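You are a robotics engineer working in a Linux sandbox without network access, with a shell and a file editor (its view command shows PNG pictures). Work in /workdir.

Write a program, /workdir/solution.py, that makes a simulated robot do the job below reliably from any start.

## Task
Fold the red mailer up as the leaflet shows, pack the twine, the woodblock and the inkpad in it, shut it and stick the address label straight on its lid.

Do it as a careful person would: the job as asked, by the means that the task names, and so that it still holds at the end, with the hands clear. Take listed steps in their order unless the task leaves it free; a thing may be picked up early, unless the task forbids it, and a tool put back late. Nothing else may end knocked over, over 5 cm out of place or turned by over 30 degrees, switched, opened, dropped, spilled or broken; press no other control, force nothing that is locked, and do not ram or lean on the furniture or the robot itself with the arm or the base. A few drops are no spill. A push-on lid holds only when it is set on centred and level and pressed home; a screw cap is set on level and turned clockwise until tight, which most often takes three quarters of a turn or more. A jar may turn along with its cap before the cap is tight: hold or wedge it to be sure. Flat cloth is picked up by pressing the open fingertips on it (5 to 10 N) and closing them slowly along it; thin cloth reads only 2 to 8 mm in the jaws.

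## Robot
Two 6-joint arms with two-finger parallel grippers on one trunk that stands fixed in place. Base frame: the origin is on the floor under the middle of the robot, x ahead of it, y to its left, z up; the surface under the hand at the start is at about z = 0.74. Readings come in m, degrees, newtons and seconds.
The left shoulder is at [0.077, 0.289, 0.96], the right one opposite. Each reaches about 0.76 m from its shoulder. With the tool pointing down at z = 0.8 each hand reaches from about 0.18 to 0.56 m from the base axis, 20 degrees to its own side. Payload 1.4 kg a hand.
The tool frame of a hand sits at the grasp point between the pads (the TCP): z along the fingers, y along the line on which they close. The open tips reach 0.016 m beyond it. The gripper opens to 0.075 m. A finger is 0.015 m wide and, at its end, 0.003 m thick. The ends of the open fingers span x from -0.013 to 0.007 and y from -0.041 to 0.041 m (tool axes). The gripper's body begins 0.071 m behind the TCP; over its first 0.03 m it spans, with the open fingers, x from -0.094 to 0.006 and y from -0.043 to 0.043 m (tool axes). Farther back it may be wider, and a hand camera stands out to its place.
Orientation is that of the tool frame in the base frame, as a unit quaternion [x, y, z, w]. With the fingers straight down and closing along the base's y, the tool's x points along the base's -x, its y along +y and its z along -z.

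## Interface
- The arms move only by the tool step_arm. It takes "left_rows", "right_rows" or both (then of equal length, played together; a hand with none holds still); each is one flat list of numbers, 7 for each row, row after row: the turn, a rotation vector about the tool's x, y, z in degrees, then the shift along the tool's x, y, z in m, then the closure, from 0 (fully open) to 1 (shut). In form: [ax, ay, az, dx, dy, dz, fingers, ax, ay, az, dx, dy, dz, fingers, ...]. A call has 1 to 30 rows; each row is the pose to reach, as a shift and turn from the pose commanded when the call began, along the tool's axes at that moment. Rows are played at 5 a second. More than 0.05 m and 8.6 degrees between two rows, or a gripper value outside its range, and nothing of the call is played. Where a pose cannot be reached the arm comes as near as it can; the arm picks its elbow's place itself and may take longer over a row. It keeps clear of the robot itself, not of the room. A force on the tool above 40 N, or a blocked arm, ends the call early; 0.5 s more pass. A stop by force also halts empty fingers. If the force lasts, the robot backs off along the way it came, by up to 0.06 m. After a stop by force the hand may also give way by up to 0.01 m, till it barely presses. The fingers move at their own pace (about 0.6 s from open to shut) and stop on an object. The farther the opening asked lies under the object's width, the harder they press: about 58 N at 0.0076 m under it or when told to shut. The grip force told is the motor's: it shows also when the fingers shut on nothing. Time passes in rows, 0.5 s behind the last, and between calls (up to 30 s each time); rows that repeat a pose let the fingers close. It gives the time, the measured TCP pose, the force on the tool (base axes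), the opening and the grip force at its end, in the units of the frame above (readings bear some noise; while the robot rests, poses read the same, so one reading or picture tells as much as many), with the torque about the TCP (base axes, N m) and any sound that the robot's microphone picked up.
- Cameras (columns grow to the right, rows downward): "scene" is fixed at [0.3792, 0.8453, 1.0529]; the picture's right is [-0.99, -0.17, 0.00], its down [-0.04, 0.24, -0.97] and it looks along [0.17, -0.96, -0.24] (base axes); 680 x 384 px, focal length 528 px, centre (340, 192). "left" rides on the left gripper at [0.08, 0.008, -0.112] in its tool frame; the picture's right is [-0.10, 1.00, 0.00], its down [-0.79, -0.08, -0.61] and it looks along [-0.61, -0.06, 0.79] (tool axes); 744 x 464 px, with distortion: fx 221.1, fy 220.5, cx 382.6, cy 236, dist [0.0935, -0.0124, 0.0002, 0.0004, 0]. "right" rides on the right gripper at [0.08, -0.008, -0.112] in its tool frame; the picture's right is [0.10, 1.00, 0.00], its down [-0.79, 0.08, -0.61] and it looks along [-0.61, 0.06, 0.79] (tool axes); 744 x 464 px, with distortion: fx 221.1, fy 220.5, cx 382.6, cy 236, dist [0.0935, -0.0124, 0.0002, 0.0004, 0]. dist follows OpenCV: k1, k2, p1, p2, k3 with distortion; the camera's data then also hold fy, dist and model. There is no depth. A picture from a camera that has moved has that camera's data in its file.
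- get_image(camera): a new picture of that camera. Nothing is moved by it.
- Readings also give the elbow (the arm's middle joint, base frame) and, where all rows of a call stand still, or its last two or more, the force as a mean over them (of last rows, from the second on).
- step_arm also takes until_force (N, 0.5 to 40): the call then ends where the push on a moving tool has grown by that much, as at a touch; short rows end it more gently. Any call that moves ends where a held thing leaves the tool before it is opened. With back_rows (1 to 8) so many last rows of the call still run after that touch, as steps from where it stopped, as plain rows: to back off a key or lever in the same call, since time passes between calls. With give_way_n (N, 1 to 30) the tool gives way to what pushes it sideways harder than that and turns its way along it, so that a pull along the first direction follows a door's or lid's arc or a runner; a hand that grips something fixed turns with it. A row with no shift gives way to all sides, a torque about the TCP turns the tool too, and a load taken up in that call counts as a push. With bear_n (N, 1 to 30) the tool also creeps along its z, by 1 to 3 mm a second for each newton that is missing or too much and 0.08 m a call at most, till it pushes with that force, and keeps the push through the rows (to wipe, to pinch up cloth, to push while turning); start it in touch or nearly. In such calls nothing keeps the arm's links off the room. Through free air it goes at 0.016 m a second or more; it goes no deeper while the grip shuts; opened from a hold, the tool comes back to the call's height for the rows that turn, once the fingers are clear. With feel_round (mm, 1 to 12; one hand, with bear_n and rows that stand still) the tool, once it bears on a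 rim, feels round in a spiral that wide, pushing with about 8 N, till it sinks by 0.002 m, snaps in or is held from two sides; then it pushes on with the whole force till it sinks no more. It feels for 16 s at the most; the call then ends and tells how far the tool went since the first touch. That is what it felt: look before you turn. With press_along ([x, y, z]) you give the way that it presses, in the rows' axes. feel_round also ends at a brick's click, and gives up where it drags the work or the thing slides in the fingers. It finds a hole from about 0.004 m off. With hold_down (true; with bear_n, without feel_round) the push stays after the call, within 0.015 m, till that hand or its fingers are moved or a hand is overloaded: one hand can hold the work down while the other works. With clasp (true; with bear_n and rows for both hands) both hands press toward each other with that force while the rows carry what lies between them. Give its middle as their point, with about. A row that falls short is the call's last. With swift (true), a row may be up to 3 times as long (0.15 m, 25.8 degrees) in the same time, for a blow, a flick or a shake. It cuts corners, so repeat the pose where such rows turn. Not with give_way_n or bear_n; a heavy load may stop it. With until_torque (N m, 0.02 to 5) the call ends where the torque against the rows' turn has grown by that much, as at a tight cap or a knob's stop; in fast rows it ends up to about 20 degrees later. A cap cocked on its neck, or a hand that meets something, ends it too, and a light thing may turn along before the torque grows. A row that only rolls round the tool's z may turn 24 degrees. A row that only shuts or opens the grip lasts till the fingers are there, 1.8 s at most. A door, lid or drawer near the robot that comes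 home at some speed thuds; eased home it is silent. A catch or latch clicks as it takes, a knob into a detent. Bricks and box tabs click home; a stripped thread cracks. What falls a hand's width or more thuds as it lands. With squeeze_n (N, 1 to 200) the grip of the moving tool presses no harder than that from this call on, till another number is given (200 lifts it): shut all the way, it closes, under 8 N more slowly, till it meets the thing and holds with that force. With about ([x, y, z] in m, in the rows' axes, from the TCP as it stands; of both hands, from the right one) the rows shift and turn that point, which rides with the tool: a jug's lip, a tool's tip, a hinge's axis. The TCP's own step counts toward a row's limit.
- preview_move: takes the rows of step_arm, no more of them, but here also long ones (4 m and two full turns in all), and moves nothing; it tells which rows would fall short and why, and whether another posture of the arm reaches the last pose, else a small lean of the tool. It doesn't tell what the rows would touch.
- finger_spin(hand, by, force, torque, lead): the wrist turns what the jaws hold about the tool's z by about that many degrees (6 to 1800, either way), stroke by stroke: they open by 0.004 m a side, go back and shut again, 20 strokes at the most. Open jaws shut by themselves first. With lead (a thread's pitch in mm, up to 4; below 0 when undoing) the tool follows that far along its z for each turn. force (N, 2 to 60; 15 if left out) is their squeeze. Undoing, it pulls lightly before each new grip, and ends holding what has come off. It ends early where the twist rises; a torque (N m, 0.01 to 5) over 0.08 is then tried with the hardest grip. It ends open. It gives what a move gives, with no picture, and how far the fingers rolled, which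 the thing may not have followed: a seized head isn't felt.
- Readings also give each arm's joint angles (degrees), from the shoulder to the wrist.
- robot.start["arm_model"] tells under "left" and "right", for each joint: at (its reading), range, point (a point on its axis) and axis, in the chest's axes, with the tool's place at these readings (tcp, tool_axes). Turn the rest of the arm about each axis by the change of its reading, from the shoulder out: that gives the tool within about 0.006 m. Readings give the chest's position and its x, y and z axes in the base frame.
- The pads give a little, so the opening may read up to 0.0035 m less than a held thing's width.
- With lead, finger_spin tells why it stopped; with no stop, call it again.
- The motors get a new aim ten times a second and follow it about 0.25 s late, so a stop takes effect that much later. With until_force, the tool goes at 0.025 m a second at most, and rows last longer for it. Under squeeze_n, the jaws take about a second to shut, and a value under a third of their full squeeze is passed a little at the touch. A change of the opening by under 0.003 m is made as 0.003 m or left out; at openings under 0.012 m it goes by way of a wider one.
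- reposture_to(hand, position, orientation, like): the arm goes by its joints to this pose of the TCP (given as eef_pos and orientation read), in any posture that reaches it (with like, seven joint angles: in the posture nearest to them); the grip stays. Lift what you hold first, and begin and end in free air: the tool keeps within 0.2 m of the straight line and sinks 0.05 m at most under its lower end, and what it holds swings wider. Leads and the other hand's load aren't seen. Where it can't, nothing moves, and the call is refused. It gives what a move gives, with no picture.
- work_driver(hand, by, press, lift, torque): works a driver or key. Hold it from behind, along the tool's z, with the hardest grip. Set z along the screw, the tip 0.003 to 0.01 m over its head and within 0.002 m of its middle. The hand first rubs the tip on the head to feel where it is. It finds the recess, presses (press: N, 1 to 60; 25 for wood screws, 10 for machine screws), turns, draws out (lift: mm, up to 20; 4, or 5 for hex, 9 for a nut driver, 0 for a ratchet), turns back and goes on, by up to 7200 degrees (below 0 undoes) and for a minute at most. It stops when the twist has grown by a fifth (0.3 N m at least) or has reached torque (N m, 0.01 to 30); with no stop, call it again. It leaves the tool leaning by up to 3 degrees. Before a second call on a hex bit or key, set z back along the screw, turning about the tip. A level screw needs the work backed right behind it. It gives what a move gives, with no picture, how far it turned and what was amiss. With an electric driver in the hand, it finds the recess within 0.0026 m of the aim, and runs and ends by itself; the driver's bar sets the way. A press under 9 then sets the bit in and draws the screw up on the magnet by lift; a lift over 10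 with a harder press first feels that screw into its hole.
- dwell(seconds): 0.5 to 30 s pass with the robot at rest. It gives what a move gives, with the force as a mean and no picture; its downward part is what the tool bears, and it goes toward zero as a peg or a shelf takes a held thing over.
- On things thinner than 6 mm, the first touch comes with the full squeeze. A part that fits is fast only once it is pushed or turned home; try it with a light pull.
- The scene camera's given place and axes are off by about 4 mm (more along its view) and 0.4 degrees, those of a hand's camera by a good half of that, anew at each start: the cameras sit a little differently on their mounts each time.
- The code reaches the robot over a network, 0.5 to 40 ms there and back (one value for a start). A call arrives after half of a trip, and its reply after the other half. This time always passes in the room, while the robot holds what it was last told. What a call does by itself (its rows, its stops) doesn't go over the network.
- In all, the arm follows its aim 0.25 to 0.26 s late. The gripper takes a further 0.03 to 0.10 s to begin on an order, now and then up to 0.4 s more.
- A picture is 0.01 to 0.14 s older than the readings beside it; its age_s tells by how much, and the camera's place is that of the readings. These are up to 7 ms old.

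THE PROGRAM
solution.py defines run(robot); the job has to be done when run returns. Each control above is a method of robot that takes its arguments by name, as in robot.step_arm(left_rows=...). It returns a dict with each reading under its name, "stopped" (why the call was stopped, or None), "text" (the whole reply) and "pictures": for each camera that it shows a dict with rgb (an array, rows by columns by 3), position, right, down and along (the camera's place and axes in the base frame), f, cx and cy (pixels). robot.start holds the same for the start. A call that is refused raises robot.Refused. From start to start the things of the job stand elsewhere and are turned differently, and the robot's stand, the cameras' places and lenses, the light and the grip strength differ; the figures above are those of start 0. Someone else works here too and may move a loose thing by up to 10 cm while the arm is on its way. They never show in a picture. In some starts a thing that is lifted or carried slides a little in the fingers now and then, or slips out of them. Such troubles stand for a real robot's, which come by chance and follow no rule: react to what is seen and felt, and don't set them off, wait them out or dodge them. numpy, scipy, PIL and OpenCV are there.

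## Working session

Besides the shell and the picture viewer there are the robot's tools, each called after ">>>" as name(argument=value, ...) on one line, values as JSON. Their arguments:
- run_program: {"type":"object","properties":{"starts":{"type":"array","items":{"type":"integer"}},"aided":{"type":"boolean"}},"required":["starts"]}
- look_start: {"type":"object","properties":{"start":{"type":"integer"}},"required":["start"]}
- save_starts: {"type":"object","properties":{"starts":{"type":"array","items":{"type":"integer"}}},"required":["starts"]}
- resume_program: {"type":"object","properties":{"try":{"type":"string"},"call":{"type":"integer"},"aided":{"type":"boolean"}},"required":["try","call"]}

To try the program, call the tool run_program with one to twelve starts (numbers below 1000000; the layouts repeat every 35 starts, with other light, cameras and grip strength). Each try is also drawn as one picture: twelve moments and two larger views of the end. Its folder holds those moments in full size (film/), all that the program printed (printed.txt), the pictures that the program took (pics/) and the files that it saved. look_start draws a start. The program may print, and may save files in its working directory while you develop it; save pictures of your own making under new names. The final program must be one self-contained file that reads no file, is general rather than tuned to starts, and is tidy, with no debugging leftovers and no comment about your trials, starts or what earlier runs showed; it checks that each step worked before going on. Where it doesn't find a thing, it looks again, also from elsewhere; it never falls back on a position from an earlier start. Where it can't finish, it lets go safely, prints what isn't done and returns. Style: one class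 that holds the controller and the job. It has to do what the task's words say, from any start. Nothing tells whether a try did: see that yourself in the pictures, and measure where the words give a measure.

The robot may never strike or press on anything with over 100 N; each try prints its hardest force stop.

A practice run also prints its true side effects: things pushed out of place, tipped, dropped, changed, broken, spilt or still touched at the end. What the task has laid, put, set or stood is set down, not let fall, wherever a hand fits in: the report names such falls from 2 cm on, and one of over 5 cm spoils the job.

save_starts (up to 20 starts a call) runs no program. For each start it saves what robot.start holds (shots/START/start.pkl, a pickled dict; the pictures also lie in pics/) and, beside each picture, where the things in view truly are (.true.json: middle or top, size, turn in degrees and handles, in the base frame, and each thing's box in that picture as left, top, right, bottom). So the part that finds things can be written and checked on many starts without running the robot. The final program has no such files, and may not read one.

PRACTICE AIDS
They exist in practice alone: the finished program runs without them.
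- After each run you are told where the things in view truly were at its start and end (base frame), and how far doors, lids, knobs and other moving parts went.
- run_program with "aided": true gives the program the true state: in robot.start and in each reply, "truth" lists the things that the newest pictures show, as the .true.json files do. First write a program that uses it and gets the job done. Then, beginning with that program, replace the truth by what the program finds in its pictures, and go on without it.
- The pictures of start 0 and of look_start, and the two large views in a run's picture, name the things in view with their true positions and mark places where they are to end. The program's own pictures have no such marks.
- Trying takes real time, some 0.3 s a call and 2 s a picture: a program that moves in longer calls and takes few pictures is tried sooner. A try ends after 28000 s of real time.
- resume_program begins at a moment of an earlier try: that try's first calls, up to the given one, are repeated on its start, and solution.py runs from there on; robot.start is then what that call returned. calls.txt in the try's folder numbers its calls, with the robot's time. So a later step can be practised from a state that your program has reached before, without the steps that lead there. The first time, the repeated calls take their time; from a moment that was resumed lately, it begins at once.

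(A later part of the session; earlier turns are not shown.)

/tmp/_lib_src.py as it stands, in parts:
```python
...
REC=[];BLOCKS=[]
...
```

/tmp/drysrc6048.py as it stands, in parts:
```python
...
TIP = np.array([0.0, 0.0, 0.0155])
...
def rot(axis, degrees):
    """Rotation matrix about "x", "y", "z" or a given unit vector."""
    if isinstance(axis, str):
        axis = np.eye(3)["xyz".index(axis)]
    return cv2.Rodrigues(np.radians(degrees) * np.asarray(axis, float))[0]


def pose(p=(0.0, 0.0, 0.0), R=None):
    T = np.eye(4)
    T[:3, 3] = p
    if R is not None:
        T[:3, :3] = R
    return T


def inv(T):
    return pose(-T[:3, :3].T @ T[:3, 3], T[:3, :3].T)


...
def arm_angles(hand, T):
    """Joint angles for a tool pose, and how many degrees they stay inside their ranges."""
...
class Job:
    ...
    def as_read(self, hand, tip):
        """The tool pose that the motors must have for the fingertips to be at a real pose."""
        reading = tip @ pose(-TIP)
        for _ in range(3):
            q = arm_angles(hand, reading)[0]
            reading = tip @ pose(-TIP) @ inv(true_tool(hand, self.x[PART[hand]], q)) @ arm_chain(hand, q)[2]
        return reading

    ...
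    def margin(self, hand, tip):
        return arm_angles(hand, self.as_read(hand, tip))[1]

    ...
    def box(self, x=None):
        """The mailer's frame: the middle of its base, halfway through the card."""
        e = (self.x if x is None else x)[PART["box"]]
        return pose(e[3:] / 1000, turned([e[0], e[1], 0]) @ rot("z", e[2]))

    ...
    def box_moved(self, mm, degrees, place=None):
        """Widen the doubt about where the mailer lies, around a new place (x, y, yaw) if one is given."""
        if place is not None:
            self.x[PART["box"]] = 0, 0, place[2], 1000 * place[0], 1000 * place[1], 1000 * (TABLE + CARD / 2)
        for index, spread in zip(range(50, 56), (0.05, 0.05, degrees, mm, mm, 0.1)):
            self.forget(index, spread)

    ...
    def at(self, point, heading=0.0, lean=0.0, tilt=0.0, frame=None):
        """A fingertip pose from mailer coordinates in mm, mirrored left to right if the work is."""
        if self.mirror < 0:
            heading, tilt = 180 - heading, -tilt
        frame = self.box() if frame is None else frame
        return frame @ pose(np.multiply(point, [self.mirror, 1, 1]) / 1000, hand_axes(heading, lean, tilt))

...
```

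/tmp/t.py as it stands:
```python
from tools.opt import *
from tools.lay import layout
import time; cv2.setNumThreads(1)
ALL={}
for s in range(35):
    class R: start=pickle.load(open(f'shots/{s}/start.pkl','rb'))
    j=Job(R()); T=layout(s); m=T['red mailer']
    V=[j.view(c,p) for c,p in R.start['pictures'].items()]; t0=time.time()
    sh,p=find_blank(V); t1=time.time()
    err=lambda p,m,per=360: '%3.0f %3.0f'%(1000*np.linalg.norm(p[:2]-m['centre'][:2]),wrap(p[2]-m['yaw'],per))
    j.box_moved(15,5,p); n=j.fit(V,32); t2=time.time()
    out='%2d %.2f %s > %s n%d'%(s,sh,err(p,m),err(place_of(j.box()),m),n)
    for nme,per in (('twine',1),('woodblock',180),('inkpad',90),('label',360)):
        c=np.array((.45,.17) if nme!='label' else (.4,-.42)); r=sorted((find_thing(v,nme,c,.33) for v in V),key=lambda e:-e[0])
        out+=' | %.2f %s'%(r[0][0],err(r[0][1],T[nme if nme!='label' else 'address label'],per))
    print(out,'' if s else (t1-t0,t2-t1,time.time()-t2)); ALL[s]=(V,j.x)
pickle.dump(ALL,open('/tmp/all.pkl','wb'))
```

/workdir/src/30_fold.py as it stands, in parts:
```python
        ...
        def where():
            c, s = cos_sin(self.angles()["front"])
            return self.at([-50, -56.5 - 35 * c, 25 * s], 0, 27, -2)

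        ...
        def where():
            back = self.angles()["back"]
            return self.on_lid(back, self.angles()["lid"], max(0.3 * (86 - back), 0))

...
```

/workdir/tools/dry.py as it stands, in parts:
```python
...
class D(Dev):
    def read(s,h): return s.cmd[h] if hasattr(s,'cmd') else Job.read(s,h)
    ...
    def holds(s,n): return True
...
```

```bash
cd /workdir && cat src/50_shut.py src/70_work.py src/80_dev.py src/90_main.py tools/dry.py build.py last.sh
```

```text
    # ------------------------------------------------------------------ shutting

    def at_wing(self, angle, radius, gap, lid, off=4, along=70):
        """Fingertips behind a wing of the lid that is folded by an angle, and their gap."""
        c, s = cos_sin(angle)
        tip = self.at([77 + radius * c + off * s, -radius * s + off * c + gap / 2, along], 0, -60, 0, lid)
        if self.mirror > 0:
            tip[:3, :3] = self.at([0, 0, 0], 180, 60)[:3, :3]
        return tip, gap / 1000

    def at_tuck(self, angle, radius, lid, off=4):
        c, s = cos_sin(angle)
        point = self.at([0, -radius * s + off * c, 110 + radius * c + off * s], frame=lid)[:3, 3]
        return pose(point, self.at([0, 0, 0], 180, 25, -20)[:3, :3])

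    def fold_wings(self):
        """Fold the left wing flat and hold the lid by it, then lower the lid until the box keeps the right wing in."""
        self.mirror = 1
        self.park(LEFT)
        self.grip_lid(RIGHT)
        self.things = {"label": self.things["label"]}
        x = 0.42 + np.clip(0.075 - map_value(self.map["edge"], (0.42, 0)), 0, 0.02)
        self.shift(RIGHT, (x, 0, -105), self.on_lid(86, 3))
        self.move(RIGHT, self.pushing(RIGHT, self.on_lid(88, 8), -4 * UP), None)
        self.expect("back", 88, 2)
        self.expect("lid", 8, 3)
        self.mirror = -1
        self.go(LEFT, *self.at_wing(0, 36, 0, self.lid(88, 8), 22))
        self.look(*HANDS, "scene")
        lid = self.lid(self.angles()["back"], self.angles()["lid"])
        self.move(LEFT, *[self.at_wing(*station, lid) for station in
                          ((0, 36, 0), (30, 36, 20), (60, 36, 45), (90, 34, 54), (115, 31, 44), (140, 28, 30))], speed=0.08)
        pinch = self.at([55, 0, 74], 0, -60, 0, np.eye(4))
        self.move(LEFT, (lid @ pinch, 0.012), None, speed=0.05)
        self.fingers(LEFT, 0)
        self.say('pinch', hands=[LEFT])  # dev
        self.expect("left wing", 173, 3)
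        self.mirror = 1
        self.let_go(RIGHT, 0.04, 0.09)
        self.move(LEFT, self.pushing(LEFT, lid @ pinch, -4 * UP))
        self.move(RIGHT, self.at_wing(0, 62, 0, lid, 24, 90), self.at_wing(0, 36, 0, lid, 20),
                  *[self.at_wing(angle, radius, 0, lid) for angle, radius in ((0, 36), (30, 36), (60, 34), (85, 30), (102, 28))],
                  speed=0.08)
        self.say('wing', hands=[RIGHT])  # dev
        lids = [self.lid(90, angle) for angle in (20, 32, 44, 55)]
        self.play({LEFT: [self.pushing(LEFT, lid @ pinch, -4 * UP) for lid in lids],
                   RIGHT: [self.at_wing(102, 28, 0, lid) for lid in lids]}, speed=0.06)
        self.say('lowered', hands=HANDS)  # dev
        self.move(RIGHT, self.tip(RIGHT) @ pose([0, 0, -0.04]))
        self.expect("back", 90, 2)
        self.expect("lid", 54, 4)
        self.expect("right wing", 89, 2)
        self.go(RIGHT, self.at_tuck(0, 36, lids[-1], 22))
        self.recheck(("right wing", 40, 90), mm=4)

    def tuck_in(self):
        """Fold the tuck flap, lead it in behind the front wall and press the lid down."""
        lid = self.lid(self.angles()["back"], self.angles()["lid"])
        grip = inv(lid) @ self.tip(LEFT)
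        self.note('grip', 1000 * grip[:3, 3], turn_of(inv(pose(R=hand_axes(180, -60))) @ grip))  # dev

        def held():
            return self.tip(LEFT) @ inv(grip)

        for part in (((0, 39), (25, 39), (50, 38)), ((75, 36), (98, 33), (114, 32))):
            pushes = [(angle, radius, lid[:3, :3] @ [0, *cos_sin(angle)]) for angle, radius in part]
            self.play({LEFT: [self.pushing(LEFT, self.pushing(LEFT, lid @ grip, -4 * UP), 4 * way,
                                           self.at_tuck(angle, 35, lid)[:3, 3]) for angle, _, way in pushes],
                       RIGHT: [self.pushing(RIGHT, self.at_tuck(angle, radius, held()), -6 * way)
                               for angle, radius, way in pushes]}, speed=0.06)
        for _ in range(2):
            self.move(RIGHT, self.ahead(RIGHT, self.at_tuck(114, 32, held())))
        self.say('tuck', hands=HANDS)  # dev
        for angle in (9, 6, 5):
            lower = held() @ pose(R=rot("x", angle))
            self.play({LEFT: [lower @ inv(held()) @ self.aim(LEFT)],
                       RIGHT: [self.ahead(RIGHT, self.at_tuck(114, 32, lower))]}, speed=0.04)
            self.say('lower')  # dev
        self.move(RIGHT, *[pose(self.way([0, -0.025, z])) @ self.tip(RIGHT) for z in (0.015, 0.05)])
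        self.expect("lid", 72, 3)
        self.expect("tuck", 100, 4)
        self.go(RIGHT, self.at([86, -10, 120], 180, 25))
        self.recheck(mm=6)
        wall = self.at([86, -10, 60], 180, 25)
        self.press(RIGHT, wall, 15)
        self.move(LEFT, (self.tip(LEFT), 0.012), None, self.tip(LEFT) @ pose([0, 0, -0.06]), speed=0.06)
        self.say('out')  # dev

        def on_top(angle, off=0):
            return pose(self.at([20, 2 + off, 92], frame=self.lid(90, angle))[:3, 3], wall[:3, :3])

        self.move(RIGHT, raised(wall, 0.09), on_top(55, 20))
        self.move(RIGHT, on_top(72), on_top(80), on_top(90), self.pushing(RIGHT, on_top(91), -4 * UP), speed=0.05)
        self.wait(4)
        self.say('pressed', hands=[RIGHT])  # dev
        self.move(RIGHT, on_top(90, 60), speed=0.08)
        for crease, angle, spread in (("lid", 90, 3), ("tuck", 90, 1), ("left wing", 98, 1), ("front", 89, 1)):
            self.expect(crease, angle, spread)
        self.recheck(("lid", 45, 93))

    # ------------------------------------------------------------------ labelling

    def on_label(self, label, y, z, heading, lean, tilt):
        """Fingertips at a point of the label's middle line, pointing along it."""
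        return self.at([0, y, z], heading, lean, tilt if heading == 0 else -tilt, label)

    def label_spot(self, box):
        return box @ pose([0.018, 0, 0.0585])

    def plan_label(self):
        """The hand's pose for taking the label, and a place of the mailer at which that grip can lay it on."""
        label, here = placed(self.things["label"], TABLE + 0.075), place_of(self.box())
        places = [here] + [np.array([x, 0.0, yaw]) for yaw in (-95, -80, -65, -50) for x in (0.44, 0.47)]
        best = -np.inf, None, None
        for heading in (0, 180):
            for lean in range(-60, 41, 10):
                tilts = (45, 38, 30, 22)
                taking = np.min([self.ease(RIGHT, [self.on_label(label, y, z, heading, lean, tilt) for tilt in tilts],
                                           0.03, ("feeder", "arm")) for y, z in ((-32, -3), (-50, 5))], axis=0)
                laying = [min(0.002 * self.margin(RIGHT, tip), block_gap(arm_balls(RIGHT, tip, 0), *TRUNK).min())
                          for tip in (self.on_label(self.label_spot(placed(place)), -40, 6, heading, lean, 40)
                                      for place in places)]
                for tilt, room in zip(tilts, taking):
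                    for place, other_room in zip(places, laying):
                        merit = (min(room, other_room, 0.024) - 0.0003 * (45 - tilt) - 0.00012 * abs(lean)
                                 - 0.006 * (place is not here) - 0.00002 * abs(place[2] - here[2]))
                        if merit > best[0]:
                            best = merit, (heading, lean, tilt), place
        self.note('label plan', best)  # dev
        return best[1:]

    def take_label(self, grip):
        """Pinch the label's free end and peel it off the feeder. Gives the label's frame at the pinch, in the hand."""
        lower = pose([0, 0.008 if grip[0] == 0 else -0.008, 0])
        for _ in range(4):
            label = placed(self.things["label"], TABLE + 0.075)
            self.go(RIGHT, self.on_label(label, -56, 14, *grip), 0.03)
            likeness, place = find_thing(self.view(RIGHT), "label", self.things["label"], 0.03)
            self.seen("label", likeness, place)  # dev
            if likeness < 0.55 or abs(wrap(place[2] - self.things["label"][2])) > 10:
                self.locate("label")
                continue
            label = placed(place, TABLE + 0.075)
            self.move(RIGHT, self.on_label(label, -48, -2, *grip) @ lower, speed=0.06)
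            self.settle(RIGHT, self.on_label(label, -48, -2, *grip) @ lower)
            self.move(RIGHT, pose(0.015 * label[:3, 1]) @ self.aim(RIGHT), speed=0.05)
            self.settle(RIGHT, self.on_label(label, -33, -2, *grip) @ lower)
            self.move(RIGHT, (raised(self.aim(RIGHT) @ inv(lower), 0.005), 0), None, None, None, speed=0.05)
            self.say('pinched', hands=[RIGHT])  # dev
            pinched = inv(label) @ self.tip(RIGHT)
            self.note('pinch', 1000 * pinched[:3, 3])  # dev
            self.move(RIGHT, *[self.on_label(label, y, z, *grip) for y, z in ((-22, 15), (-8, 35), (10, 60), (10, 105))],
                      speed=0.04)
            if find_thing(self.view(RIGHT), "label", place, 0.012)[0] < 0.6:
                return pinched
        raise Trouble("the label would not come off its feeder")

    def stick_label(self):
        self.mirror = 1
        self.park(LEFT)
        self.locate("label")
        grip, place = self.plan_label()
        for _ in range(4):
            if abs(wrap(place_of(self.box())[2] - place[2])) > 5:
                self.slide([blend(self.box(), placed(place, TABLE + CARD / 2), t) for t in np.linspace(0.2, 1, 5)],
                           [(x, y, 60) for x in (-85, 85) for y in (-35, 0, 35)])
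        self.park(LEFT)
        pinched = self.take_label(grip)

        def laying(y, z):
            return self.label_spot(self.box()) @ pose([pinched[0, 3], y / 1000, z / 1000],
                                                      rot("x", 42 - grip[2]) @ pinched[:3, :3])

        self.move(RIGHT, *[raised(tip, max(TABLE + 0.16 - tip[2, 3], 0)) for tip in self.route(RIGHT, laying(0, 102), 0)])
        self.recheck()
        self.move(RIGHT, laying(0, 72), speed=0.1)
        self.settle(RIGHT, laying(0, 72))
        trim = self.aim(RIGHT) @ inv(self.tip(RIGHT))
        self.move(RIGHT, *[trim @ laying(y, z) for y, z in ((-2, 52), (-12, 36), (-20, 20), (-24, 9))], None, speed=0.04)
        self.say('laid', hands=[RIGHT])  # dev
        lower = pose([0, 0.008 if grip[0] == 0 else -0.008, 0])
        self.move(RIGHT, (trim @ laying(-24, 8) @ lower, 0.016), None, None, trim @ laying(-54, 8) @ lower,
                  laying(-58, 50), speed=0.05)
        self.recheck()
        for _ in range(2):
            likeness, place = find_thing(self.watch(LEFT, self.label_spot(self.box())[:3, 3], 0.1), "stuck label",
                                         self.box()[:3, 3], 0.06, TABLE + 0.06)
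            self.seen("label", likeness, place)  # dev
            self.park(LEFT)
            if likeness > 0.6:
                break
        else:
            raise Trouble("the label is not on the lid")
        stuck = placed(place, TABLE + 0.0595)
        turn = self.at([0, 0, 0], 180, 10)[:3, :3]
        dabs = [pose(apply(stuck, [x, y, 0]), turn) for y in (0, 0.027, -0.027) for x in (0, 0.018, -0.018)]
        self.go(RIGHT, raised(dabs[0], 0.015))
        self.move(RIGHT, *[tip for dab in dabs for tip in
                           (raised(dab, 0.012), self.pushing(RIGHT, dab, -4 * UP), None, None, raised(dab, 0.012))])
        self.say('dabbed')  # dev
        self.lift(RIGHT)
        if abs(wrap(place[2] - place_of(self.box())[2], 180)) > 8:
            raise Trouble("the label is stuck on askew")

    # ------------------------------------------------------------------ the job

    def steps(self):
        return [("find the things", self.survey),
                ("lay the blank ready", self.lay_ready),
                ("loosen the front wall", self.loosen_front),
                ("raise the back wall", self.raise_back),
                ("raise the front wall", self.raise_front),
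                ("fold the ears in", self.fold_ears),
                ("roll the side walls", self.roll_sides),
                *[(f"pack the {name}", lambda name=name: self.pack(name)) for name in GOODS],
                ("fold the wings", self.fold_wings),
                ("shut the lid", self.tuck_in),
                ("stick the label on", self.stick_label)]

    def clear_hands(self):
        for hand in HANDS:
            try:
                self.let_go(hand, max(self.now[f"{hand}_finger_gap"] + 0.01, 0.02), 0.03)
                self.park(hand)
            except (Trouble, self.robot.Refused) as trouble:
                print(f"The {hand} hand stays where it is: {trouble}.")

    def work(self):
        steps = self.steps()
        for index, (_, step) in enumerate(steps):
            try:
                step()
            except (Trouble, self.robot.Refused) as trouble:
                print(f"Stopped, as {trouble}. Not done: {', '.join(name for name, _ in steps[index:])}.")
                break
        self.clear_hands()

import pickle, base64, time, traceback, sys, io, zlib
np.set_printoptions(precision=0, suppress=True, linewidth=220, formatter={'float':lambda v:'%.0f'%v})
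TRUE_NAME={'front':'front wall','back':'back wall','lid':'lid','tuck':'tuck flap'}
for _s in ('left','right'):
    TRUE_NAME.update({f'{_s} {a}':f'{_s} {b}' for a,b in {'front ear':'front ear','back ear':'back ear','outer':'outer wall','top':'wall top','inner':'inner wall','wing':'lid wing'}.items()})
SHORT={n:(n if ' ' not in n else n[0].upper()+n.split(' ',1)[1].replace('front ear','fe').replace('back ear','be')) for n in TRUE_NAME}
def draw_model(view, frames, sc=1):
    im=np.ascontiguousarray(view['rgb'].clip(0,255).astype(np.uint8)[:,:,::-1])
    if sc!=1: im=cv2.resize(im,None,fx=sc,fy=sc,interpolation=cv2.INTER_CUBIC)
    P=np.array([apply(frames[n],p) for n,p in zip(EDGE_PANEL,EDGE_POINT)])
    vis=first_hit(frames,view['pose'][:3,3],P)[1]>0.97
    for u in project(view,P[vis]):
        if np.isfinite(u).all() and abs(u).max()<3000: cv2.circle(im,tuple((((u+.5)*sc-.5)*16).astype(int)),12,(255,255,0),-1,cv2.LINE_AA,4)
    return im
def where(n=2): return '<'.join(f.name for f in traceback.extract_stack()[::-1] if f.name not in ('where','move','play','step_arm','call','look','recheck','<lambda>','fingers','go'))[:22]
class Tap:
    def __init__(s,robot,j): s.r=robot; s.j=j; s.start=robot.start; s.Refused=robot.Refused
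    def __getattr__(s,name):
        def call(**k):
            o=getattr(s.r,name)(**k); j=s.j
            if name!='get_image': j.T={}
            j.T.update({t['name']:t for t in o.get('truth',[])}); j.TT.update(j.T)
            if name!='get_image':
                extra=[l for l in o['text'].split('\n') if not l.startswith(('left_','right_','chest','time_s')) and 'joints allow' not in l and 'so far' not in l and 'mean' not in l]
                if extra: print('   !![%.0f]'%o['time_s'],' / '.join(extra).replace('the commanded pose is now the measured one','').replace('approached as far as the arm can','').replace('(the readings are from after the stop)','')[:200],where())
            return o
        return call
class Dev(Job):
    warn=False; n=0; stage=0; lastb=None
    def true_angles(self): return {n:self.T['red mailer '+t]['now'] for n,t in TRUE_NAME.items() if 'red mailer '+t in self.T}
    def note(self,*a): print('[%.0f]'%self.now['time_s'],*a)
    def seen(self,name,like,place):
        t=self.TT.get('address label' if name=='label' else name)
        e='' if not t else 'err %s %.0f z%.0f tilt%s'%(1000*(place[:2]-t['centre'][:2]),wrap(place[2]-t['yaw'],{'twine':1,'inkpad':90,'woodblock':180}.get(name,360)),1000*t['centre'][2],t['tilt'])
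        self.note(' seen',name,'%.2f'%like,1000*place[:2],e)
    def view(self,camera,picture=None):
        v=super().view(camera,picture); self.n+=1; v['n']=self.n
        VIEWS.append({k:a for k,a in v.items() if k not in('rgb','straight')}|{'jpg':cv2.imencode('.jpg',v['rgb'][:,:,::-1].clip(0,255).astype(np.uint8),[1,95])[1],'t':self.now['time_s']})
        return v
    def look(self,*c,scan=()):
        x0,c0=self.x.copy(),self.cov.copy()
        V=super().look(*c,scan=scan); m=self.T.get('red mailer'); A=self.true_angles(); e=self.angles()
        LOOKS.append(dict(n=[v['n'] for v in V],x0=x0,cov0=c0,x=self.x.copy(),scan=scan,T=dict(self.T),t=self.now['time_s'],where=where()))
        d=m and (place_of(self.box())-[*m['centre'][:2],m['yaw']])*[1000,1000,1]
        bad=' '.join('%s %.0f/%.0f'%(SHORT[n],e[n],a) for n,a in A.items() if abs(e[n]-a)>8 and 'top' not in n and 'inner' not in n or n in [s[0] for s in scan])
        if bad or m and (max(abs(d[:2]))>3 or abs(wrap(d[2]))>2): self.note(' look#%d'%V[0]['n'],where(),'err',d,bad)
        return V
    def show_map(self,V):
        O=np.array([sample(v['rgb'],project(v,MAP)) for v in V]); M=self.map
        im=np.take_along_axis(O,((O[...,0]-O[...,2])/(O.sum(-1)+30)*O[...,0]+.05*O[...,0]).argmax(0)[None,...,None],0)[0].clip(0,255).astype(np.uint8)[:,:,::-1].copy()
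        im[abs(M['edge'])<.003]=255,0,0; im[abs(M['low']-.005)<.003]=0,160,0; im[abs(M['tall']+.005)<.003]=255,0,255
        cv2.imwrite('map.jpg',im.transpose(1,0,2)[::-1,::-1])
    def say(self,tag,hands=()):
        ang=self.true_angles(); m=self.T.get('red mailer')
        new={n:a for n,a in ang.items() if abs(a-SHOWN.get(n,0))>1.4}; SHOWN.update(new)
        hs=''.join(' |%s %s F%s g%.1f/%.0f'%(h[0],1000*(inv(self.box())@self.tip(h))[:3,3],np.array(self.now[h+'_contact_force'])@self.box()[:3,:3],1000*self.now[h+'_finger_gap'],self.now[h+'_grip_force']) for h in hands)
        b=m and np.array([1000*m['centre'][0],1000*m['centre'][1],m['yaw'],m['tilt']]); nb=m and (self.lastb is None or abs(b-self.lastb).max()>2.5)
        if nb: self.lastb=b
        self.note(tag+':',' '.join('%s %.0f'%(SHORT[n],a) for n,a in new.items()),'|box %s'%b if nb else '',hs)
    def rows_to(self,h,st,sp):
        try: return super().rows_to(h,st,sp)
        except Trouble:
            T=[x[0] if isinstance(x,tuple) else x for x in st]; T=[arm_angles(h,self.as_read(h,t)) for t in T if t is not None]
            self.note('REACH',h,*min(T,key=lambda e:e[1]),where()); raise
    def save(self,tag):
        d={k:v for k,v in self.__dict__.items() if k not in('robot','now')}
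        self.now=self.robot.dwell(seconds=0.5)
        pickle.dump((self.now['time_s'],d),open(f'ck_{tag}.pkl','wb'))
    def load(self):
        t=self.now['time_s']; tt,d=min(pickle.loads(zlib.decompress(base64.b64decode(SAVED))),key=lambda e:abs(e[0]-t))
        self.__dict__.update(d)
    def chain(self,stop=99):
        for i,(name,step) in enumerate(self.steps()):
            if self.stage<=i<stop:
                self.note('=====',i,name,'real %.0f'%(time.time()-T0)); step(); self.stage=i+1; self.save('%02d'%(i+1))
        if stop==99: self.clear_hands(); self.note('DONE')
def run(robot):
    global T0
    j=Dev(robot); T0=time.time(); j.robot=Tap(robot,j); j.T={t['name']:t for t in robot.start.get('truth',[])}; j.TT=dict(j.T)
    if robot.start['time_s']>0.5: j.load()
    try: experiment(j)
    except Exception as e: j.note('EXC',repr(e),[f'{f.name}: {f.line[:60]}' for f in traceback.extract_tb(e.__traceback__)[1:] if f.name not in ('move','play','rows_to','chain','<dictcomp>')][-3:])
    for c in (*HANDS,'scene'): cv2.imwrite(f'end_{c}.jpg',draw_model(j.view(c),panel_frames(j.box(),j.angles())))
    SHOWN.clear(); j.say('END real %.0f'%(time.time()-T0))
    m=j.TT.get('red mailer')
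    if m: print('  rel',*['%s %s %.0f t%d'%(n[:3],1000*apply(inv(placed([*m['centre'][:2],m['yaw']])),j.TT[n]['centre']),wrap(j.TT[n]['yaw']-m['yaw']),j.TT[n]['tilt']) for n in (*GOODS,'address label') if n in j.TT])
    pickle.dump((VIEWS,LOOKS),open('looks.pkl','wb'))
    sys.stdout=_out; open('log.txt','w').write(_log.getvalue())
SHOWN={};VIEWS=[];LOOKS=[]
_out=sys.stdout;_log=sys.stdout=io.StringIO()

def run(robot):
    Job(robot).work()
"""Kinematic dry run of the chain on saved layouts: dry.py first_stage last_stage layouts..."""
import sys,pickle,numpy as np,glob,os,traceback,time,re
sys.path.insert(0,'/workdir'); from tools.lay import layout
src=''.join(open(f).read() for f in sorted(glob.glob('/workdir/src/*.py')) if os.path.basename(f)[0]!='9'); open('/tmp/drysrc%d.py'%os.getpid(),'w').write(src)
exec(compile(src,'/tmp/drysrc%d.py'%os.getpid(),'exec'),globals()); sys.stdout=_out; cv2.setNumThreads(1)
ALL=pickle.load(open('/tmp/all.pkl','rb')); V=os.environ.get('V')
class R:
    def __init__(s,n): s.start=pickle.load(open(f'/workdir/shots/{n}/start.pkl','rb')); s.t=0
    def step_arm(s,**k):
        s.t+=len(k.get('left_rows') or k.get('right_rows'))/35+.5; return s.dwell(0)
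    def dwell(s,seconds): s.t+=seconds; return dict(s.start,time_s=s.t,text='click',**{h+'_finger_gap':max(.002,j.gap[h]) for h in HANDS})
class D(Dev):
    def read(s,h): return s.cmd[h] if hasattr(s,'cmd') else Job.read(s,h)
    def say(s,*a,**k): pass
    seen=save=say
    def note(s,*a):
        if V or a[0] in ('site','aside','label plan','REACH'): Dev.note(s,*a)
    def view(s,*a): return None
    def look(s,*c,scan=()):
        if scan and scan[0]==('front',0,40): s.expect('front',27,1)
        return [None]
    def holds(s,n): return True
    def put_down(s,n,tip,h): Dev.put_down(s,n,tip,h); s.things[n][:2]=tip[:2,3]
    def play(s,paths,speed=.24,**k):
        if V:
          for h,st in paths.items():
            rows=s.rows_to(h,st,speed); B=np.array([arm_balls(h,s.real(h,T),g) for T,g in rows]); B=B[:,B[0,:,3]>.0135]
            near={n:round(1000*g.min()) for n,g in s.gaps(h,B).items() if g.min()<(-.006 if n in PANELS else .002)}
            m=min(arm_angles(h,T)[1] for T,g in rows)
            if near or m<6: print('   CLOSE[%.0f]'%s.now['time_s'],h[0],near,'m%.0f'%m,where())
        return Job.play(s,paths,speed,**k)
def find_thing(v,name,c,half,level=0):
    if name=='stuck label': return 1,place_of(j.label_spot(j.box()))
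    return (0 if half<.02 else 1),j.things[name].copy()
a,b=map(int,sys.argv[1:3])
for n in map(int,sys.argv[3:]):
    print('## layout',n); j=D(R(n)); T=layout(n); pl=lambda k:np.array([*T[k]['centre'][:2],T[k]['yaw']])
    j.things={k:pl(k) for k in GOODS}|{'label':pl('address label')}; j.box_moved(1,1,pl('red mailer'))
    feeder = placed(j.things["label"], TABLE + 0.0375) @ pose([0, 0.031, 0]); j.blocks["feeder"] = feeder, np.array([0.06, 0.072, 0.038])
    known = (blank_gap(j.box(), MAP) < 0.02) | (np.linalg.norm(MAP - feeder[:3, 3], axis=-1) < 0.15)
    for k in GOODS: known |= np.linalg.norm(MAP[..., :2] - j.things[k][:2], axis=-1) < 0.05
    x=j.x; j.x=ALL[n][1]; views=[Job.view(j,c,p) for c,p in j.robot.start['pictures'].items()]; j.x=x
    j.map=map_table(views,np.array([j.box()[:2, 3], *(j.things[k][:2] for k in GOODS)]), known); j.park(*HANDS)
    try:
        for i,(name,step) in enumerate(j.steps()):
            if a<=i<=b:
                t0=time.time(); step()
                if V: print('== done',i,name,'cpu %.0f sim %.0f'%(time.time()-t0,j.robot.t))
    except Exception as e: print('EXC',name,repr(e),[f'{f.name}: {f.line[:80]}' for f in traceback.extract_tb(e.__traceback__)[1:] if f.name not in ('move','play','rows_to','<dictcomp>')][-3:])
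#!/usr/bin/env python3
"""build.py exp/x.py [checkpoint.pkl ...]  -> dev solution.py ;  build.py final -> final solution.py"""
import sys,glob,pickle,base64,os,zlib
final=sys.argv[1]=='final'
fs=[f for f in sorted(glob.glob('/workdir/src/*.py')) if not os.path.basename(f).startswith('8' if final else '9')]
s=''.join(open(f).read() for f in fs)
if final: s=''.join(l for l in s.splitlines(True) if not l.rstrip().endswith('# dev'))
else:
    cks=[pickle.load(open(f,'rb')) for f in sys.argv[2:]]
    s+='\nSAVED=%r\n'%base64.b64encode(zlib.compress(pickle.dumps(cks)))+open(sys.argv[1]).read()
    for f,(t,_) in zip(sys.argv[2:],cks):
        L=[l.split() for l in open(os.path.dirname(f)+'/calls.txt')]
        print('resume',os.path.dirname(f),[l[0] for l in L if len(l)>3 and l[3]=='dwell' and abs(float(l[1])-t)<.16])
compile(s,'s','exec'); open('/workdir/solution.py','w').write(s)
#!/bin/bash
cd /workdir; R=$(ls -d runs/* | sort | tail -1); rm -f L; ln -s $R L; echo $R; cat $R/log.txt | sed 's/  */ /g'
```

```bash
cd /workdir && ls /tmp/all.pkl /tmp/t.py; cat tools/opt.py tools/lay.py; time V=1 python3 tools/dry.py 1 99 25 2>&1 | sed 's/  */ /g' | tail -150
```

```text
/tmp/all.pkl
/tmp/t.py
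"""offline helpers: from tools.opt import *"""
import glob,sys,pickle,numpy as np,os
src=''.join(open(f).read() for f in sorted(glob.glob('/workdir/src/*.py')) if os.path.basename(f)[0] not in '89')
exec(src,globals()); np.set_printoptions(precision=1,suppress=True,linewidth=200)
class _R: start=pickle.load(open('/workdir/shots/25/start.pkl','rb'))
class Off(Job):
    def read(s,h): return s.cmd[h] if hasattr(s,"cmd") else Job.read(s,h)
    def real(s,h,T): return T@pose(TIP)
    def as_read(s,h,T): return T@pose(-TIP)
    def put(s,h,T,g=0): s.cmd[h]=T@pose(-TIP); s.gap[h]=g
    def near(s,h,T,g=0,skip=(),n=3):
        B=arm_balls(h,T,g); big=B[:,3]>.0115
        G={k:1000*(v[big] if k in skip or k=='table' else v).min() for k,v in s.gaps(h,B).items()}
        G['reach']=s.margin(h,T)*1.5
        return sorted(((round(float(v),1),k) for k,v in G.items()))[:n]
j=Off(_R())
def search(f,x0,sd,n=300,seed=0):
    rng=np.random.default_rng(seed); x=np.array(x0,float); b=f(x)
    for i in range(n):
        y=x+rng.normal(size=len(x))*sd*(1-.85*i/n)*(rng.random(len(x))<.6); v=f(y)
        if v>b: x,b=y,v
    return x,b
import json
def layout(s):
    T={}
    for c in ['scene','right','left']:
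        for t in json.load(open(f'/workdir/shots/{s}/pics/000_{c}.true.json'))['things']: T[t['name']]=t
    return T
## layout 25
[8] site [410 10 0] 0.020
[8] site [385 80 -90] 0.017
[11] aside twine [585 335] room 0.062 ease 0.068 80 12 0
[27] aside inkpad [635 250] room 0.061 ease 0.029 180 24 0
[44] aside woodblock [675 365] room 0.060 ease 0.056 0 36 0
== done 1 lay the blank ready cpu 5 sim 85
[97] REACH right [37 87 14 83 97 39] -11.453055667297392 rows_to<pry<loosen_fro
EXC loosen the front wall Trouble('the right arm cannot reach that far') ['loosen_front: self.pry(RIGHT, (30, -114), 0, 1)', 'pry: self.move(hand, (station(spot, width, roll, push, bear), width - 0.004), speed=0']
real	0m7.108s
user	0m6.379s
sys	0m0.674s
```

```bash
cd /workdir && python3 - <<'EOF'
s=open('tools/dry.py').read()
s=s.replace("    def holds(s,n): return True\n","""    def holds(s,n): return True
    def pushing(s,h,tip,*a):
        T=Job.pushing(s,h,tip,*a); m=s.margin(h,T)
        if m<3: print('   PUSHMARGIN %.0f'%m,h,arm_angles(h,s.as_read(h,T))[0],where())
        return tip
""")
open('tools/dry.py','w').write(s)
EOF
time V=1 python3 tools/dry.py 1 99 25 2>&1 | sed 's/  */ /g' | tail -150
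```

```text
## layout 25
[8] site [410 10 0] 0.020
[8] site [385 80 -90] 0.017
[11] aside twine [585 335] room 0.062 ease 0.068 80 12 0
[27] aside inkpad [635 250] room 0.061 ease 0.029 180 24 0
[44] aside woodblock [675 365] room 0.060 ease 0.056 0 36 0
== done 1 lay the blank ready cpu 5 sim 85
 PUSHMARGIN -11 right [36 87 15 84 102 40] pushing<station<pry<lo
[96] REACH right [35 86 15 92 107 37] -10.982544663498105 rows_to<pry<loosen_fro
EXC loosen the front wall Trouble('the right arm cannot reach that far') ['loosen_front: self.pry(RIGHT, (30, -114), 0, 1)', 'pry: self.move(hand, (station(spot, width, roll, push, bear), width - 0.004), speed=0']
real	0m6.884s
user	0m6.468s
sys	0m0.486s
```

```bash
cd /workdir && cat > /tmp/dbg.py <<'EOF'
from tools.opt import *
j.box_moved(1,1,(0.41,0.01,0))
for roll in (-4,7,14,21):
    rim=j.at([30,-114,0],0); into=rim[:3,1]; spot=rim[:3,3]+.071*into
    tip=pose(spot,rim[:3,:3]@rot('x',roll))@pose([0,-.035,0])
    print(roll,tip[:3,3]*1000,arm_angles(RIGHT,tip@pose(-TIP)))
EOF
python3 - < /tmp/dbg.py; grep -n "pry" -r exp/e1[2-9].py exp/e2*.py | head; sed -n 1,40p src_old/3*.py
```

```text
-4 [440.  -67.9 739.1] (array([27.4, 58.5, 69.6, 50.1, 86.4, 27.4]), np.float64(37.88604885570088))
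7 [440.  -67.7 745.8] (array([31. , 64.4, 56.5, 62.7, 96. , 31.2]), np.float64(25.255835828230374))
14 [440. -67. 750.] (array([ 33.2,  70.5,  44.3,  72.9, 101.7,  34. ]), np.float64(15.055288800169066))
21 [440.  -65.7 754. ] (array([ 35.3,  86. ,  13.8,  92.7, 107. ,  37.1]), np.float64(-12.084993994034166))
exp/e12.py:7:    j.pry(F,(30,-114),0,1)
exp/e12.py:18:    j.pry(L,(-35,275),0,-1)

    # ------------------------------------------------------------------ folding

    def pry(self, hand, edge, heading, inward, bear=18, push=9, rolls=(7, 14, 21)):
        """Bend a flat flap up far enough for a finger to get under it.

        One finger bears on the card behind the crease, the other grips the flap's edge, and the hand rolls over
        the first. inward is 1 if the card lies to the left of the heading, else -1."""
        rim = self.at([*edge, 0], heading)
        side = inward * self.mirror
        into = side * rim[:3, 1]

        def station(spot, gap, roll, push=0.0, bear=0.0):
            tip = pose(spot, rim[:3, :3] @ rot("x", side * roll)) @ pose([0, -side * gap / 2, 0])
            return self.pushing(hand, tip, push * into - bear * UP, spot)

        spot = rim[:3, 3] + 0.071 * into + CARD / 2 * UP
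        self.go(hand, station(spot + 0.02 * UP, OPEN, -2.8), OPEN)
        self.move(hand, station(spot + 0.004 * UP, OPEN, -2.8), None)
        self.move(hand, station(spot - 0.003 * UP, OPEN, -4), None, station(spot, OPEN, -4, 0, bear),
                  (station(spot, 0.071, -4, push, bear), 0.069), (station(spot, 0.069, -3.5, push, bear), 0.0635), speed=0.05)
        self.say('sq', hands=[hand])
        for roll in rolls:
            width = self.now[f"{hand}_finger_gap"] - 0.001
            spot[:2] = apply(self.tip(hand), [0, side * width / 2, 0])[:2]
            self.move(hand, (station(spot, width, roll, push, bear), width - 0.004), speed=0.04)
            self.say('roll', hands=[hand])
        self.wait(3)
        self.say('held', hands=[hand])
        self.move(hand, (station(spot - 0.002 * UP, OPEN, roll), OPEN), None, station(spot + 0.02 * UP, OPEN, 16))
        self.say('pried', hands=[hand])

    def behind(self, wall, x, angle, radius, tilt, off=3):
        """Fingertips behind the front (-1) or back (1) wall when it stands at an angle."""
        c, s = cos_sin(angle)
        return self.at([x, wall * (56.5 + radius * c + off * s), radius * s - off * c], 0, 0, -wall * tilt)

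    def fold_ear(self, hand, wall):
        """Sweep an ear in, well past square so that it springs back to square."""
        name = f"{'right' if self.mirror > 0 else 'left'} {wall} ear"
```

```bash
cd /workdir && python3 - <<'EOF'
s=open('tools/dry.py').read()
s=s.replace("        if V:\n          for h,st","""        if os.environ.get('REC') and not any(f.name in('go','carry') for f in traceback.extract_stack()):
          for h,st in paths.items():
            for x in st:
                x=x[0] if isinstance(x,tuple) else x
                if x is not None: REC.append((i,h,where(),inv(s.box())@x))
        if V:
          for h,st""")
s=s.replace("class R:","REC=[];i=0\nclass R:")
s=s.replace("    try:\n        for i,","""    if os.environ.get('REC'):
        j.wall_site,j.side_site=np.array([.40,-.05,0]),np.array([.40,0,-90]); j.box_moved(1,1,j.wall_site)
        j.things.update(twine=np.array([.585,.335,0]),inkpad=np.array([.55,.42,0]),woodblock=np.array([.6,.26,0]))
    try:
        for i,""")
s+="if REC: pickle.dump(REC,open('/tmp/rec.pkl','wb'))\n"
open('tools/dry.py','w').write(s)
EOF
time REC=1 V=1 python3 tools/dry.py 2 99 18 2>&1 | sed 's/  */ /g' | tail -150
```

```text
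## layout 18
== done 2 loosen the front wall cpu 1 sim 35
 CLOSE[66] l {'lid': -28, 'tuck': -29, 'left wing': -12, 'right wing': -16} m32 raise_back<<module>
 CLOSE[76] l {'lid': -17, 'tuck': -26, 'right wing': -17} m49 raise_back<<module>
== done 3 raise the back wall cpu 1 sim 79
 CLOSE[92] r {'arm': 1} m44 raise_front<<module>
 CLOSE[95] r {'arm': -9} m58 raise_front<<module>
== done 4 raise the front wall cpu 4 sim 102
 CLOSE[106] l {'trunk': 1} m47 grip_card<grip_front<f
 CLOSE[107] l {'trunk': 1} m49 grip_card<grip_front<f
 CLOSE[110] l {'lid': -31, 'tuck': -27, 'left wing': -29} m51 shift<fold_ears<<modul
== done 5 fold the ears in cpu 3 sim 178
[231] seated {'right': True, 'left': True}
== done 6 roll the side walls cpu 1 sim 234
[243] pack twine ease 0.039 300
== done 7 pack the twine cpu 6 sim 262
[268] pack woodblock ease 0.079 0
== done 8 pack the woodblock cpu 6 sim 284
EXC pack the inkpad Trouble('the inkpad is not to be seen') ['<lambda>: *[(f"pack the {name}", lambda name=name: self.pack(name)) for name in GOODS],', 'pack: self.locate(name)', 'locate: raise Trouble(f"the {name} is not to be seen")']
real	0m25.788s
user	0m25.258s
sys	0m0.357s
```

```bash
cd /workdir && ls exp; cat exp/e12.py exp/e13.py exp/e14.py | cut -c1-220; sed -i 's/inkpad=np.array(\[.55,.42,0\])/inkpad=np.array([.5,.32,0])/' tools/dry.py; REC=1 V=1 python3 tools/dry.py 2 99 18 2>&1 | sed 's/  */ /g' | tail -22
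```

```text
all.py
cal_part.py
calib.py
e1.py
e10.py
e11.py
e12.py
e13.py
e14.py
e15.py
e16.py
e17.py
e18.py
e19.py
e2.py
e20.py
e21.py
e22.py
e23.py
e24.py
e3.py
e4.py
e5.py
e6.py
e7.py
e8.py
e9.py
fit2.pkl
fit25.pkl
fit29.pkl
fit3.pkl
TAIL=1
feeder(.517,-.427,-65)
def experiment(j):
    at=j.at; j.mirror=1; L,F='left','right'
    j.go(F,at([30,-100,60],0,0,15),OPEN)
    j.press(L,at([20,135,2],0,0,-30),22)
    j.pry(F,(30,-114),0,1)
    low=pose([0,.008,0])
    j.go(F,at([30,-135,25],0,0,45)@low,.016)
    j.box_moved(3,1); j.expect('front',12,5); j.look(L,F); j.est()
    j.move(F,at([30,-124,3.5],0,0,45)@low,None); j.move(F,at([30,-104,3.5],0,0,45)@low,speed=.05); j.say('under',hands=[F])
    j.move(F,*[j.behind(-1,30,a,45,45,o)@low for a,o in((25,5),(42,0),(56,0))],speed=.08); j.say('up',hands=[F])
    j.move(F,j.behind(-1,30,45,50,45)@low,j.behind(-1,30,28,70,45)@low,speed=.1); j.say('free')
    j.move(L,raised(j.tip(L),.02))
    j.expect('front',27,5); j.box_moved(3,1); j.look(L,F); j.est()
    j.go(L,at([0,245,60],0,0,0),OPEN)
    j.press(F,at([-10,-46,2],0,0,40),22)
    j.pry(L,(-35,275),0,-1)
    low=pose([0,-.008,0])
    j.go(L,at([0,296,25],0,0,-48)@low,.016)
    j.box_moved(3,1); j.expect('tuck',12,5); j.look(L,F); j.est()
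    j.save('pried')
    j.move(L,at([0,285,3.5],0,0,-48)@low,None); j.move(L,at([0,263,3.5],0,0,-48)@low,speed=.05); j.say('under',hands=[L])
    j.move(L,j.behind(1,0,10,201,48)@low,j.behind(1,0,22,199,48)@low,speed=.1)
    j.move(L,(j.behind(1,0,23,199,48),0),None,None); j.say('grip',hands=[L])
    r=np.linalg.norm(1000*apply(inv(j.box()),j.tip(L)[:3,3])-[0,56.5,0])
    j.move(L,*[j.pushing(L,j.behind(1,0,a,r,t)@pose(R=rot('y',-max(a-45,0)/3.5)),j.way([0,*(4*cos_sin(a))])) for a,t in ((45,40),(65,28),(85,18),(100,10))],speed=.1)
    j.wait(2); j.say('up')
    j.move(L,j.tip(L),(None,.04),None,j.behind(1,0,70,r,30),j.behind(1,0,45,r+40,45),speed=.12); j.say('free')
    j.expect('back',48,6); j.expect('tuck',0,5); j.expect('lid',1,3); j.box_moved(3,2); j.look(L,F); j.est()
    j.move(L,(j.behind(1,0,25,220,45),0),at([0,110,12],0,0,-45),at([0,80,15],0,0,-45),speed=.1)
    j.move(L,*[j.behind(1,0,a,r,t) for a,r,t in ((85,45,40),(110,48,30),(125,48,15),(145,48,15))],speed=.1); j.say('a',hands=[L])
    j.move(L,j.pushing(L,j.behind(1,0,146,48,15),j.way([0,-11,-15])),speed=.05); j.wait(4); j.say('held',hands=[L])
    j.move(L,j.behind(1,0,110,50,25),j.behind(1,0,60,70,35),speed=.1); j.say('free')
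    j.move(F,raised(j.tip(F),.02))
    j.expect('back',80,5); j.expect('lid',0,3); j.expect('front',25,4); j.box_moved(4,2); j.look(L,F); j.est()
    j.go(F,at([-22,-125,12],0,0,42))
    j.press(L,at([-45,12,2],0,25,0),22)
    j.box_moved(2,1); j.look(L,F); j.est()
    j.save('back')
    j.move(F,at([-22,-100,12],0,0,42),*[j.behind(-1,-22,a,r,t,o) for a,r,t,o in ((45,44,42,6),(70,45,42,3),(95,47,36,3),(115,48,32,3),(135,48,32,3))],speed=.08); j.say('a135',hands=[F])
    j.move(F,j.pushing(F,j.behind(-1,-22,145,48,32),j.way([0,11,-15])),speed=.05); j.wait(4); j.say('held',hands=[F])
    j.move(F,j.behind(-1,-22,110,50,32),j.behind(-1,-22,65,55,32),speed=.1); j.say('free')
    j.move(L,raised(j.tip(L),.02))
    j.expect('front',82,4); j.box_moved(4,2); j.look(L,F); j.est(); j.snap('free','scene')
    j.save('front')
TAIL=1
feeder(.517,-.427,-65)
def experiment(j):
    at=j.at; j.mirror=1; L,F='left','right'
    j.expect('front',10,2)
    low=pose([0,.008,0])
    j.move(F,(at([-22,-126,3.5],0,0,45)@low,.016),None); j.move(F,at([-22,-104,3.5],0,0,45)@low,speed=.05); j.say('under',hands=[F])
    j.move(F,*[j.behind(-1,-22,a,45,45,o)@low for a,o in((25,5),(45,0),(75,0))],j.behind(-1,-22,45,55,45)@low,j.behind(-1,-22,25,72,45)@low,speed=.1); j.say('up',hands=[F])
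    j.move(F,(at([-22,-122,12],0,0,42),0),None,at([-22,-100,12],0,0,42),*[j.behind(-1,-22,a,r,t,o) for a,r,t,o in ((45,44,42,6),(70,45,42,3),(95,47,36,3),(115,48,32,3),(135,48,32,3))],speed=.08); j.say('a135',hands=[F])
    j.move(F,j.pushing(F,j.behind(-1,-22,145,48,32),j.way([0,11,-15])),speed=.05); j.wait(4); j.say('held',hands=[F])
    j.move(F,j.behind(-1,-22,110,50,32),j.behind(-1,-22,65,55,32),speed=.1); j.say('free')
    j.move(L,raised(j.tip(L),.02))
    j.expect('front',82,4); j.box_moved(4,2); j.look(L,F); j.est()
    j.go(F,park(F))
    a=j.angles()['front']; c,s=cos_sin(a)
    G=at([-50,-56.5-35*c,25*s],0,27,-3)
    j.go(L,G@pose([0,0,-.048]),.03); j.move(L,G,speed=.1); j.fingers(L,0); j.say('grip',hands=[L])
    G=at([-50,-56.5,25],0,27,0); rel=inv(j.box())@G
    B0=j.box(); j.box_moved(6,4,(.40,0,-90)); B1=j.box()
    j.move(L,*[blend(B0,B1,t)@rel for t in np.linspace(0,1,9)],None,speed=.1); j.say('turned',hands=[L])
    j.expect('front',88,4)
    j.go(F,at([150,-20,110],135,25,15))
    j.look(L,F,'scene',reach=20); j.est(); j.snap('B','scene',L,F)
    j.save('B')
    j.fold_ear(F,'front'); j.fold_ear(F,'back'); j.look(L,F); j.est(); j.snap('ears','scene',L,F)
    j.save('ears')
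TAIL=1
feeder(.517,-.427,-65)
def experiment(j):
    at=j.at; j.mirror=1; L,F='left','right'
    WATCH.append('back'); j.move(L,j.pushing(L,at([-50,-56.5,23],0,27,0),-9*UP),None); j.say('down',hands=[L]); j.expect('back',76,2); j.fold_ear(F,'back'); j.fold_ear(F,'front')
    j.save('ears')
    j.roll_side(F); j.snap('side','scene',L,F)
    j.save('side1')
== done 5 fold the ears in cpu 3 sim 178
[231] seated {'right': True, 'left': True}
== done 6 roll the side walls cpu 1 sim 234
[243] pack twine ease 0.025 320
== done 7 pack the twine cpu 5 sim 261
[267] pack woodblock ease 0.065 0
== done 8 pack the woodblock cpu 6 sim 283
[287] pack inkpad ease 0.119 0
== done 9 pack the inkpad cpu 3 sim 303
 CLOSE[327] l {'left wing': -9} m28 fold_wings<<module>
== done 10 fold the wings cpu 2 sim 340
[340] grip [-55 -1 74] [1 -0 1]
 CLOSE[341] r {'tuck': -17} m63 tuck_in<<module>
 CLOSE[343] r {'tuck': -17} m65 tuck_in<<module>
 CLOSE[344] r {'tuck': -17} m65 tuck_in<<module>
 CLOSE[344] r {'tuck': -16} m63 tuck_in<<module>
 CLOSE[345] r {'tuck': -17} m62 tuck_in<<module>
 CLOSE[346] r {'tuck': -14} m61 tuck_in<<module>
== done 11 shut the lid cpu 0 sim 364
[373] label plan (np.float64(0.0172), (0, 0, 45), array([0, 0, -65]))
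[396] pinch [0 -33 3]
== done 12 stick the label on cpu 3 sim 436
```

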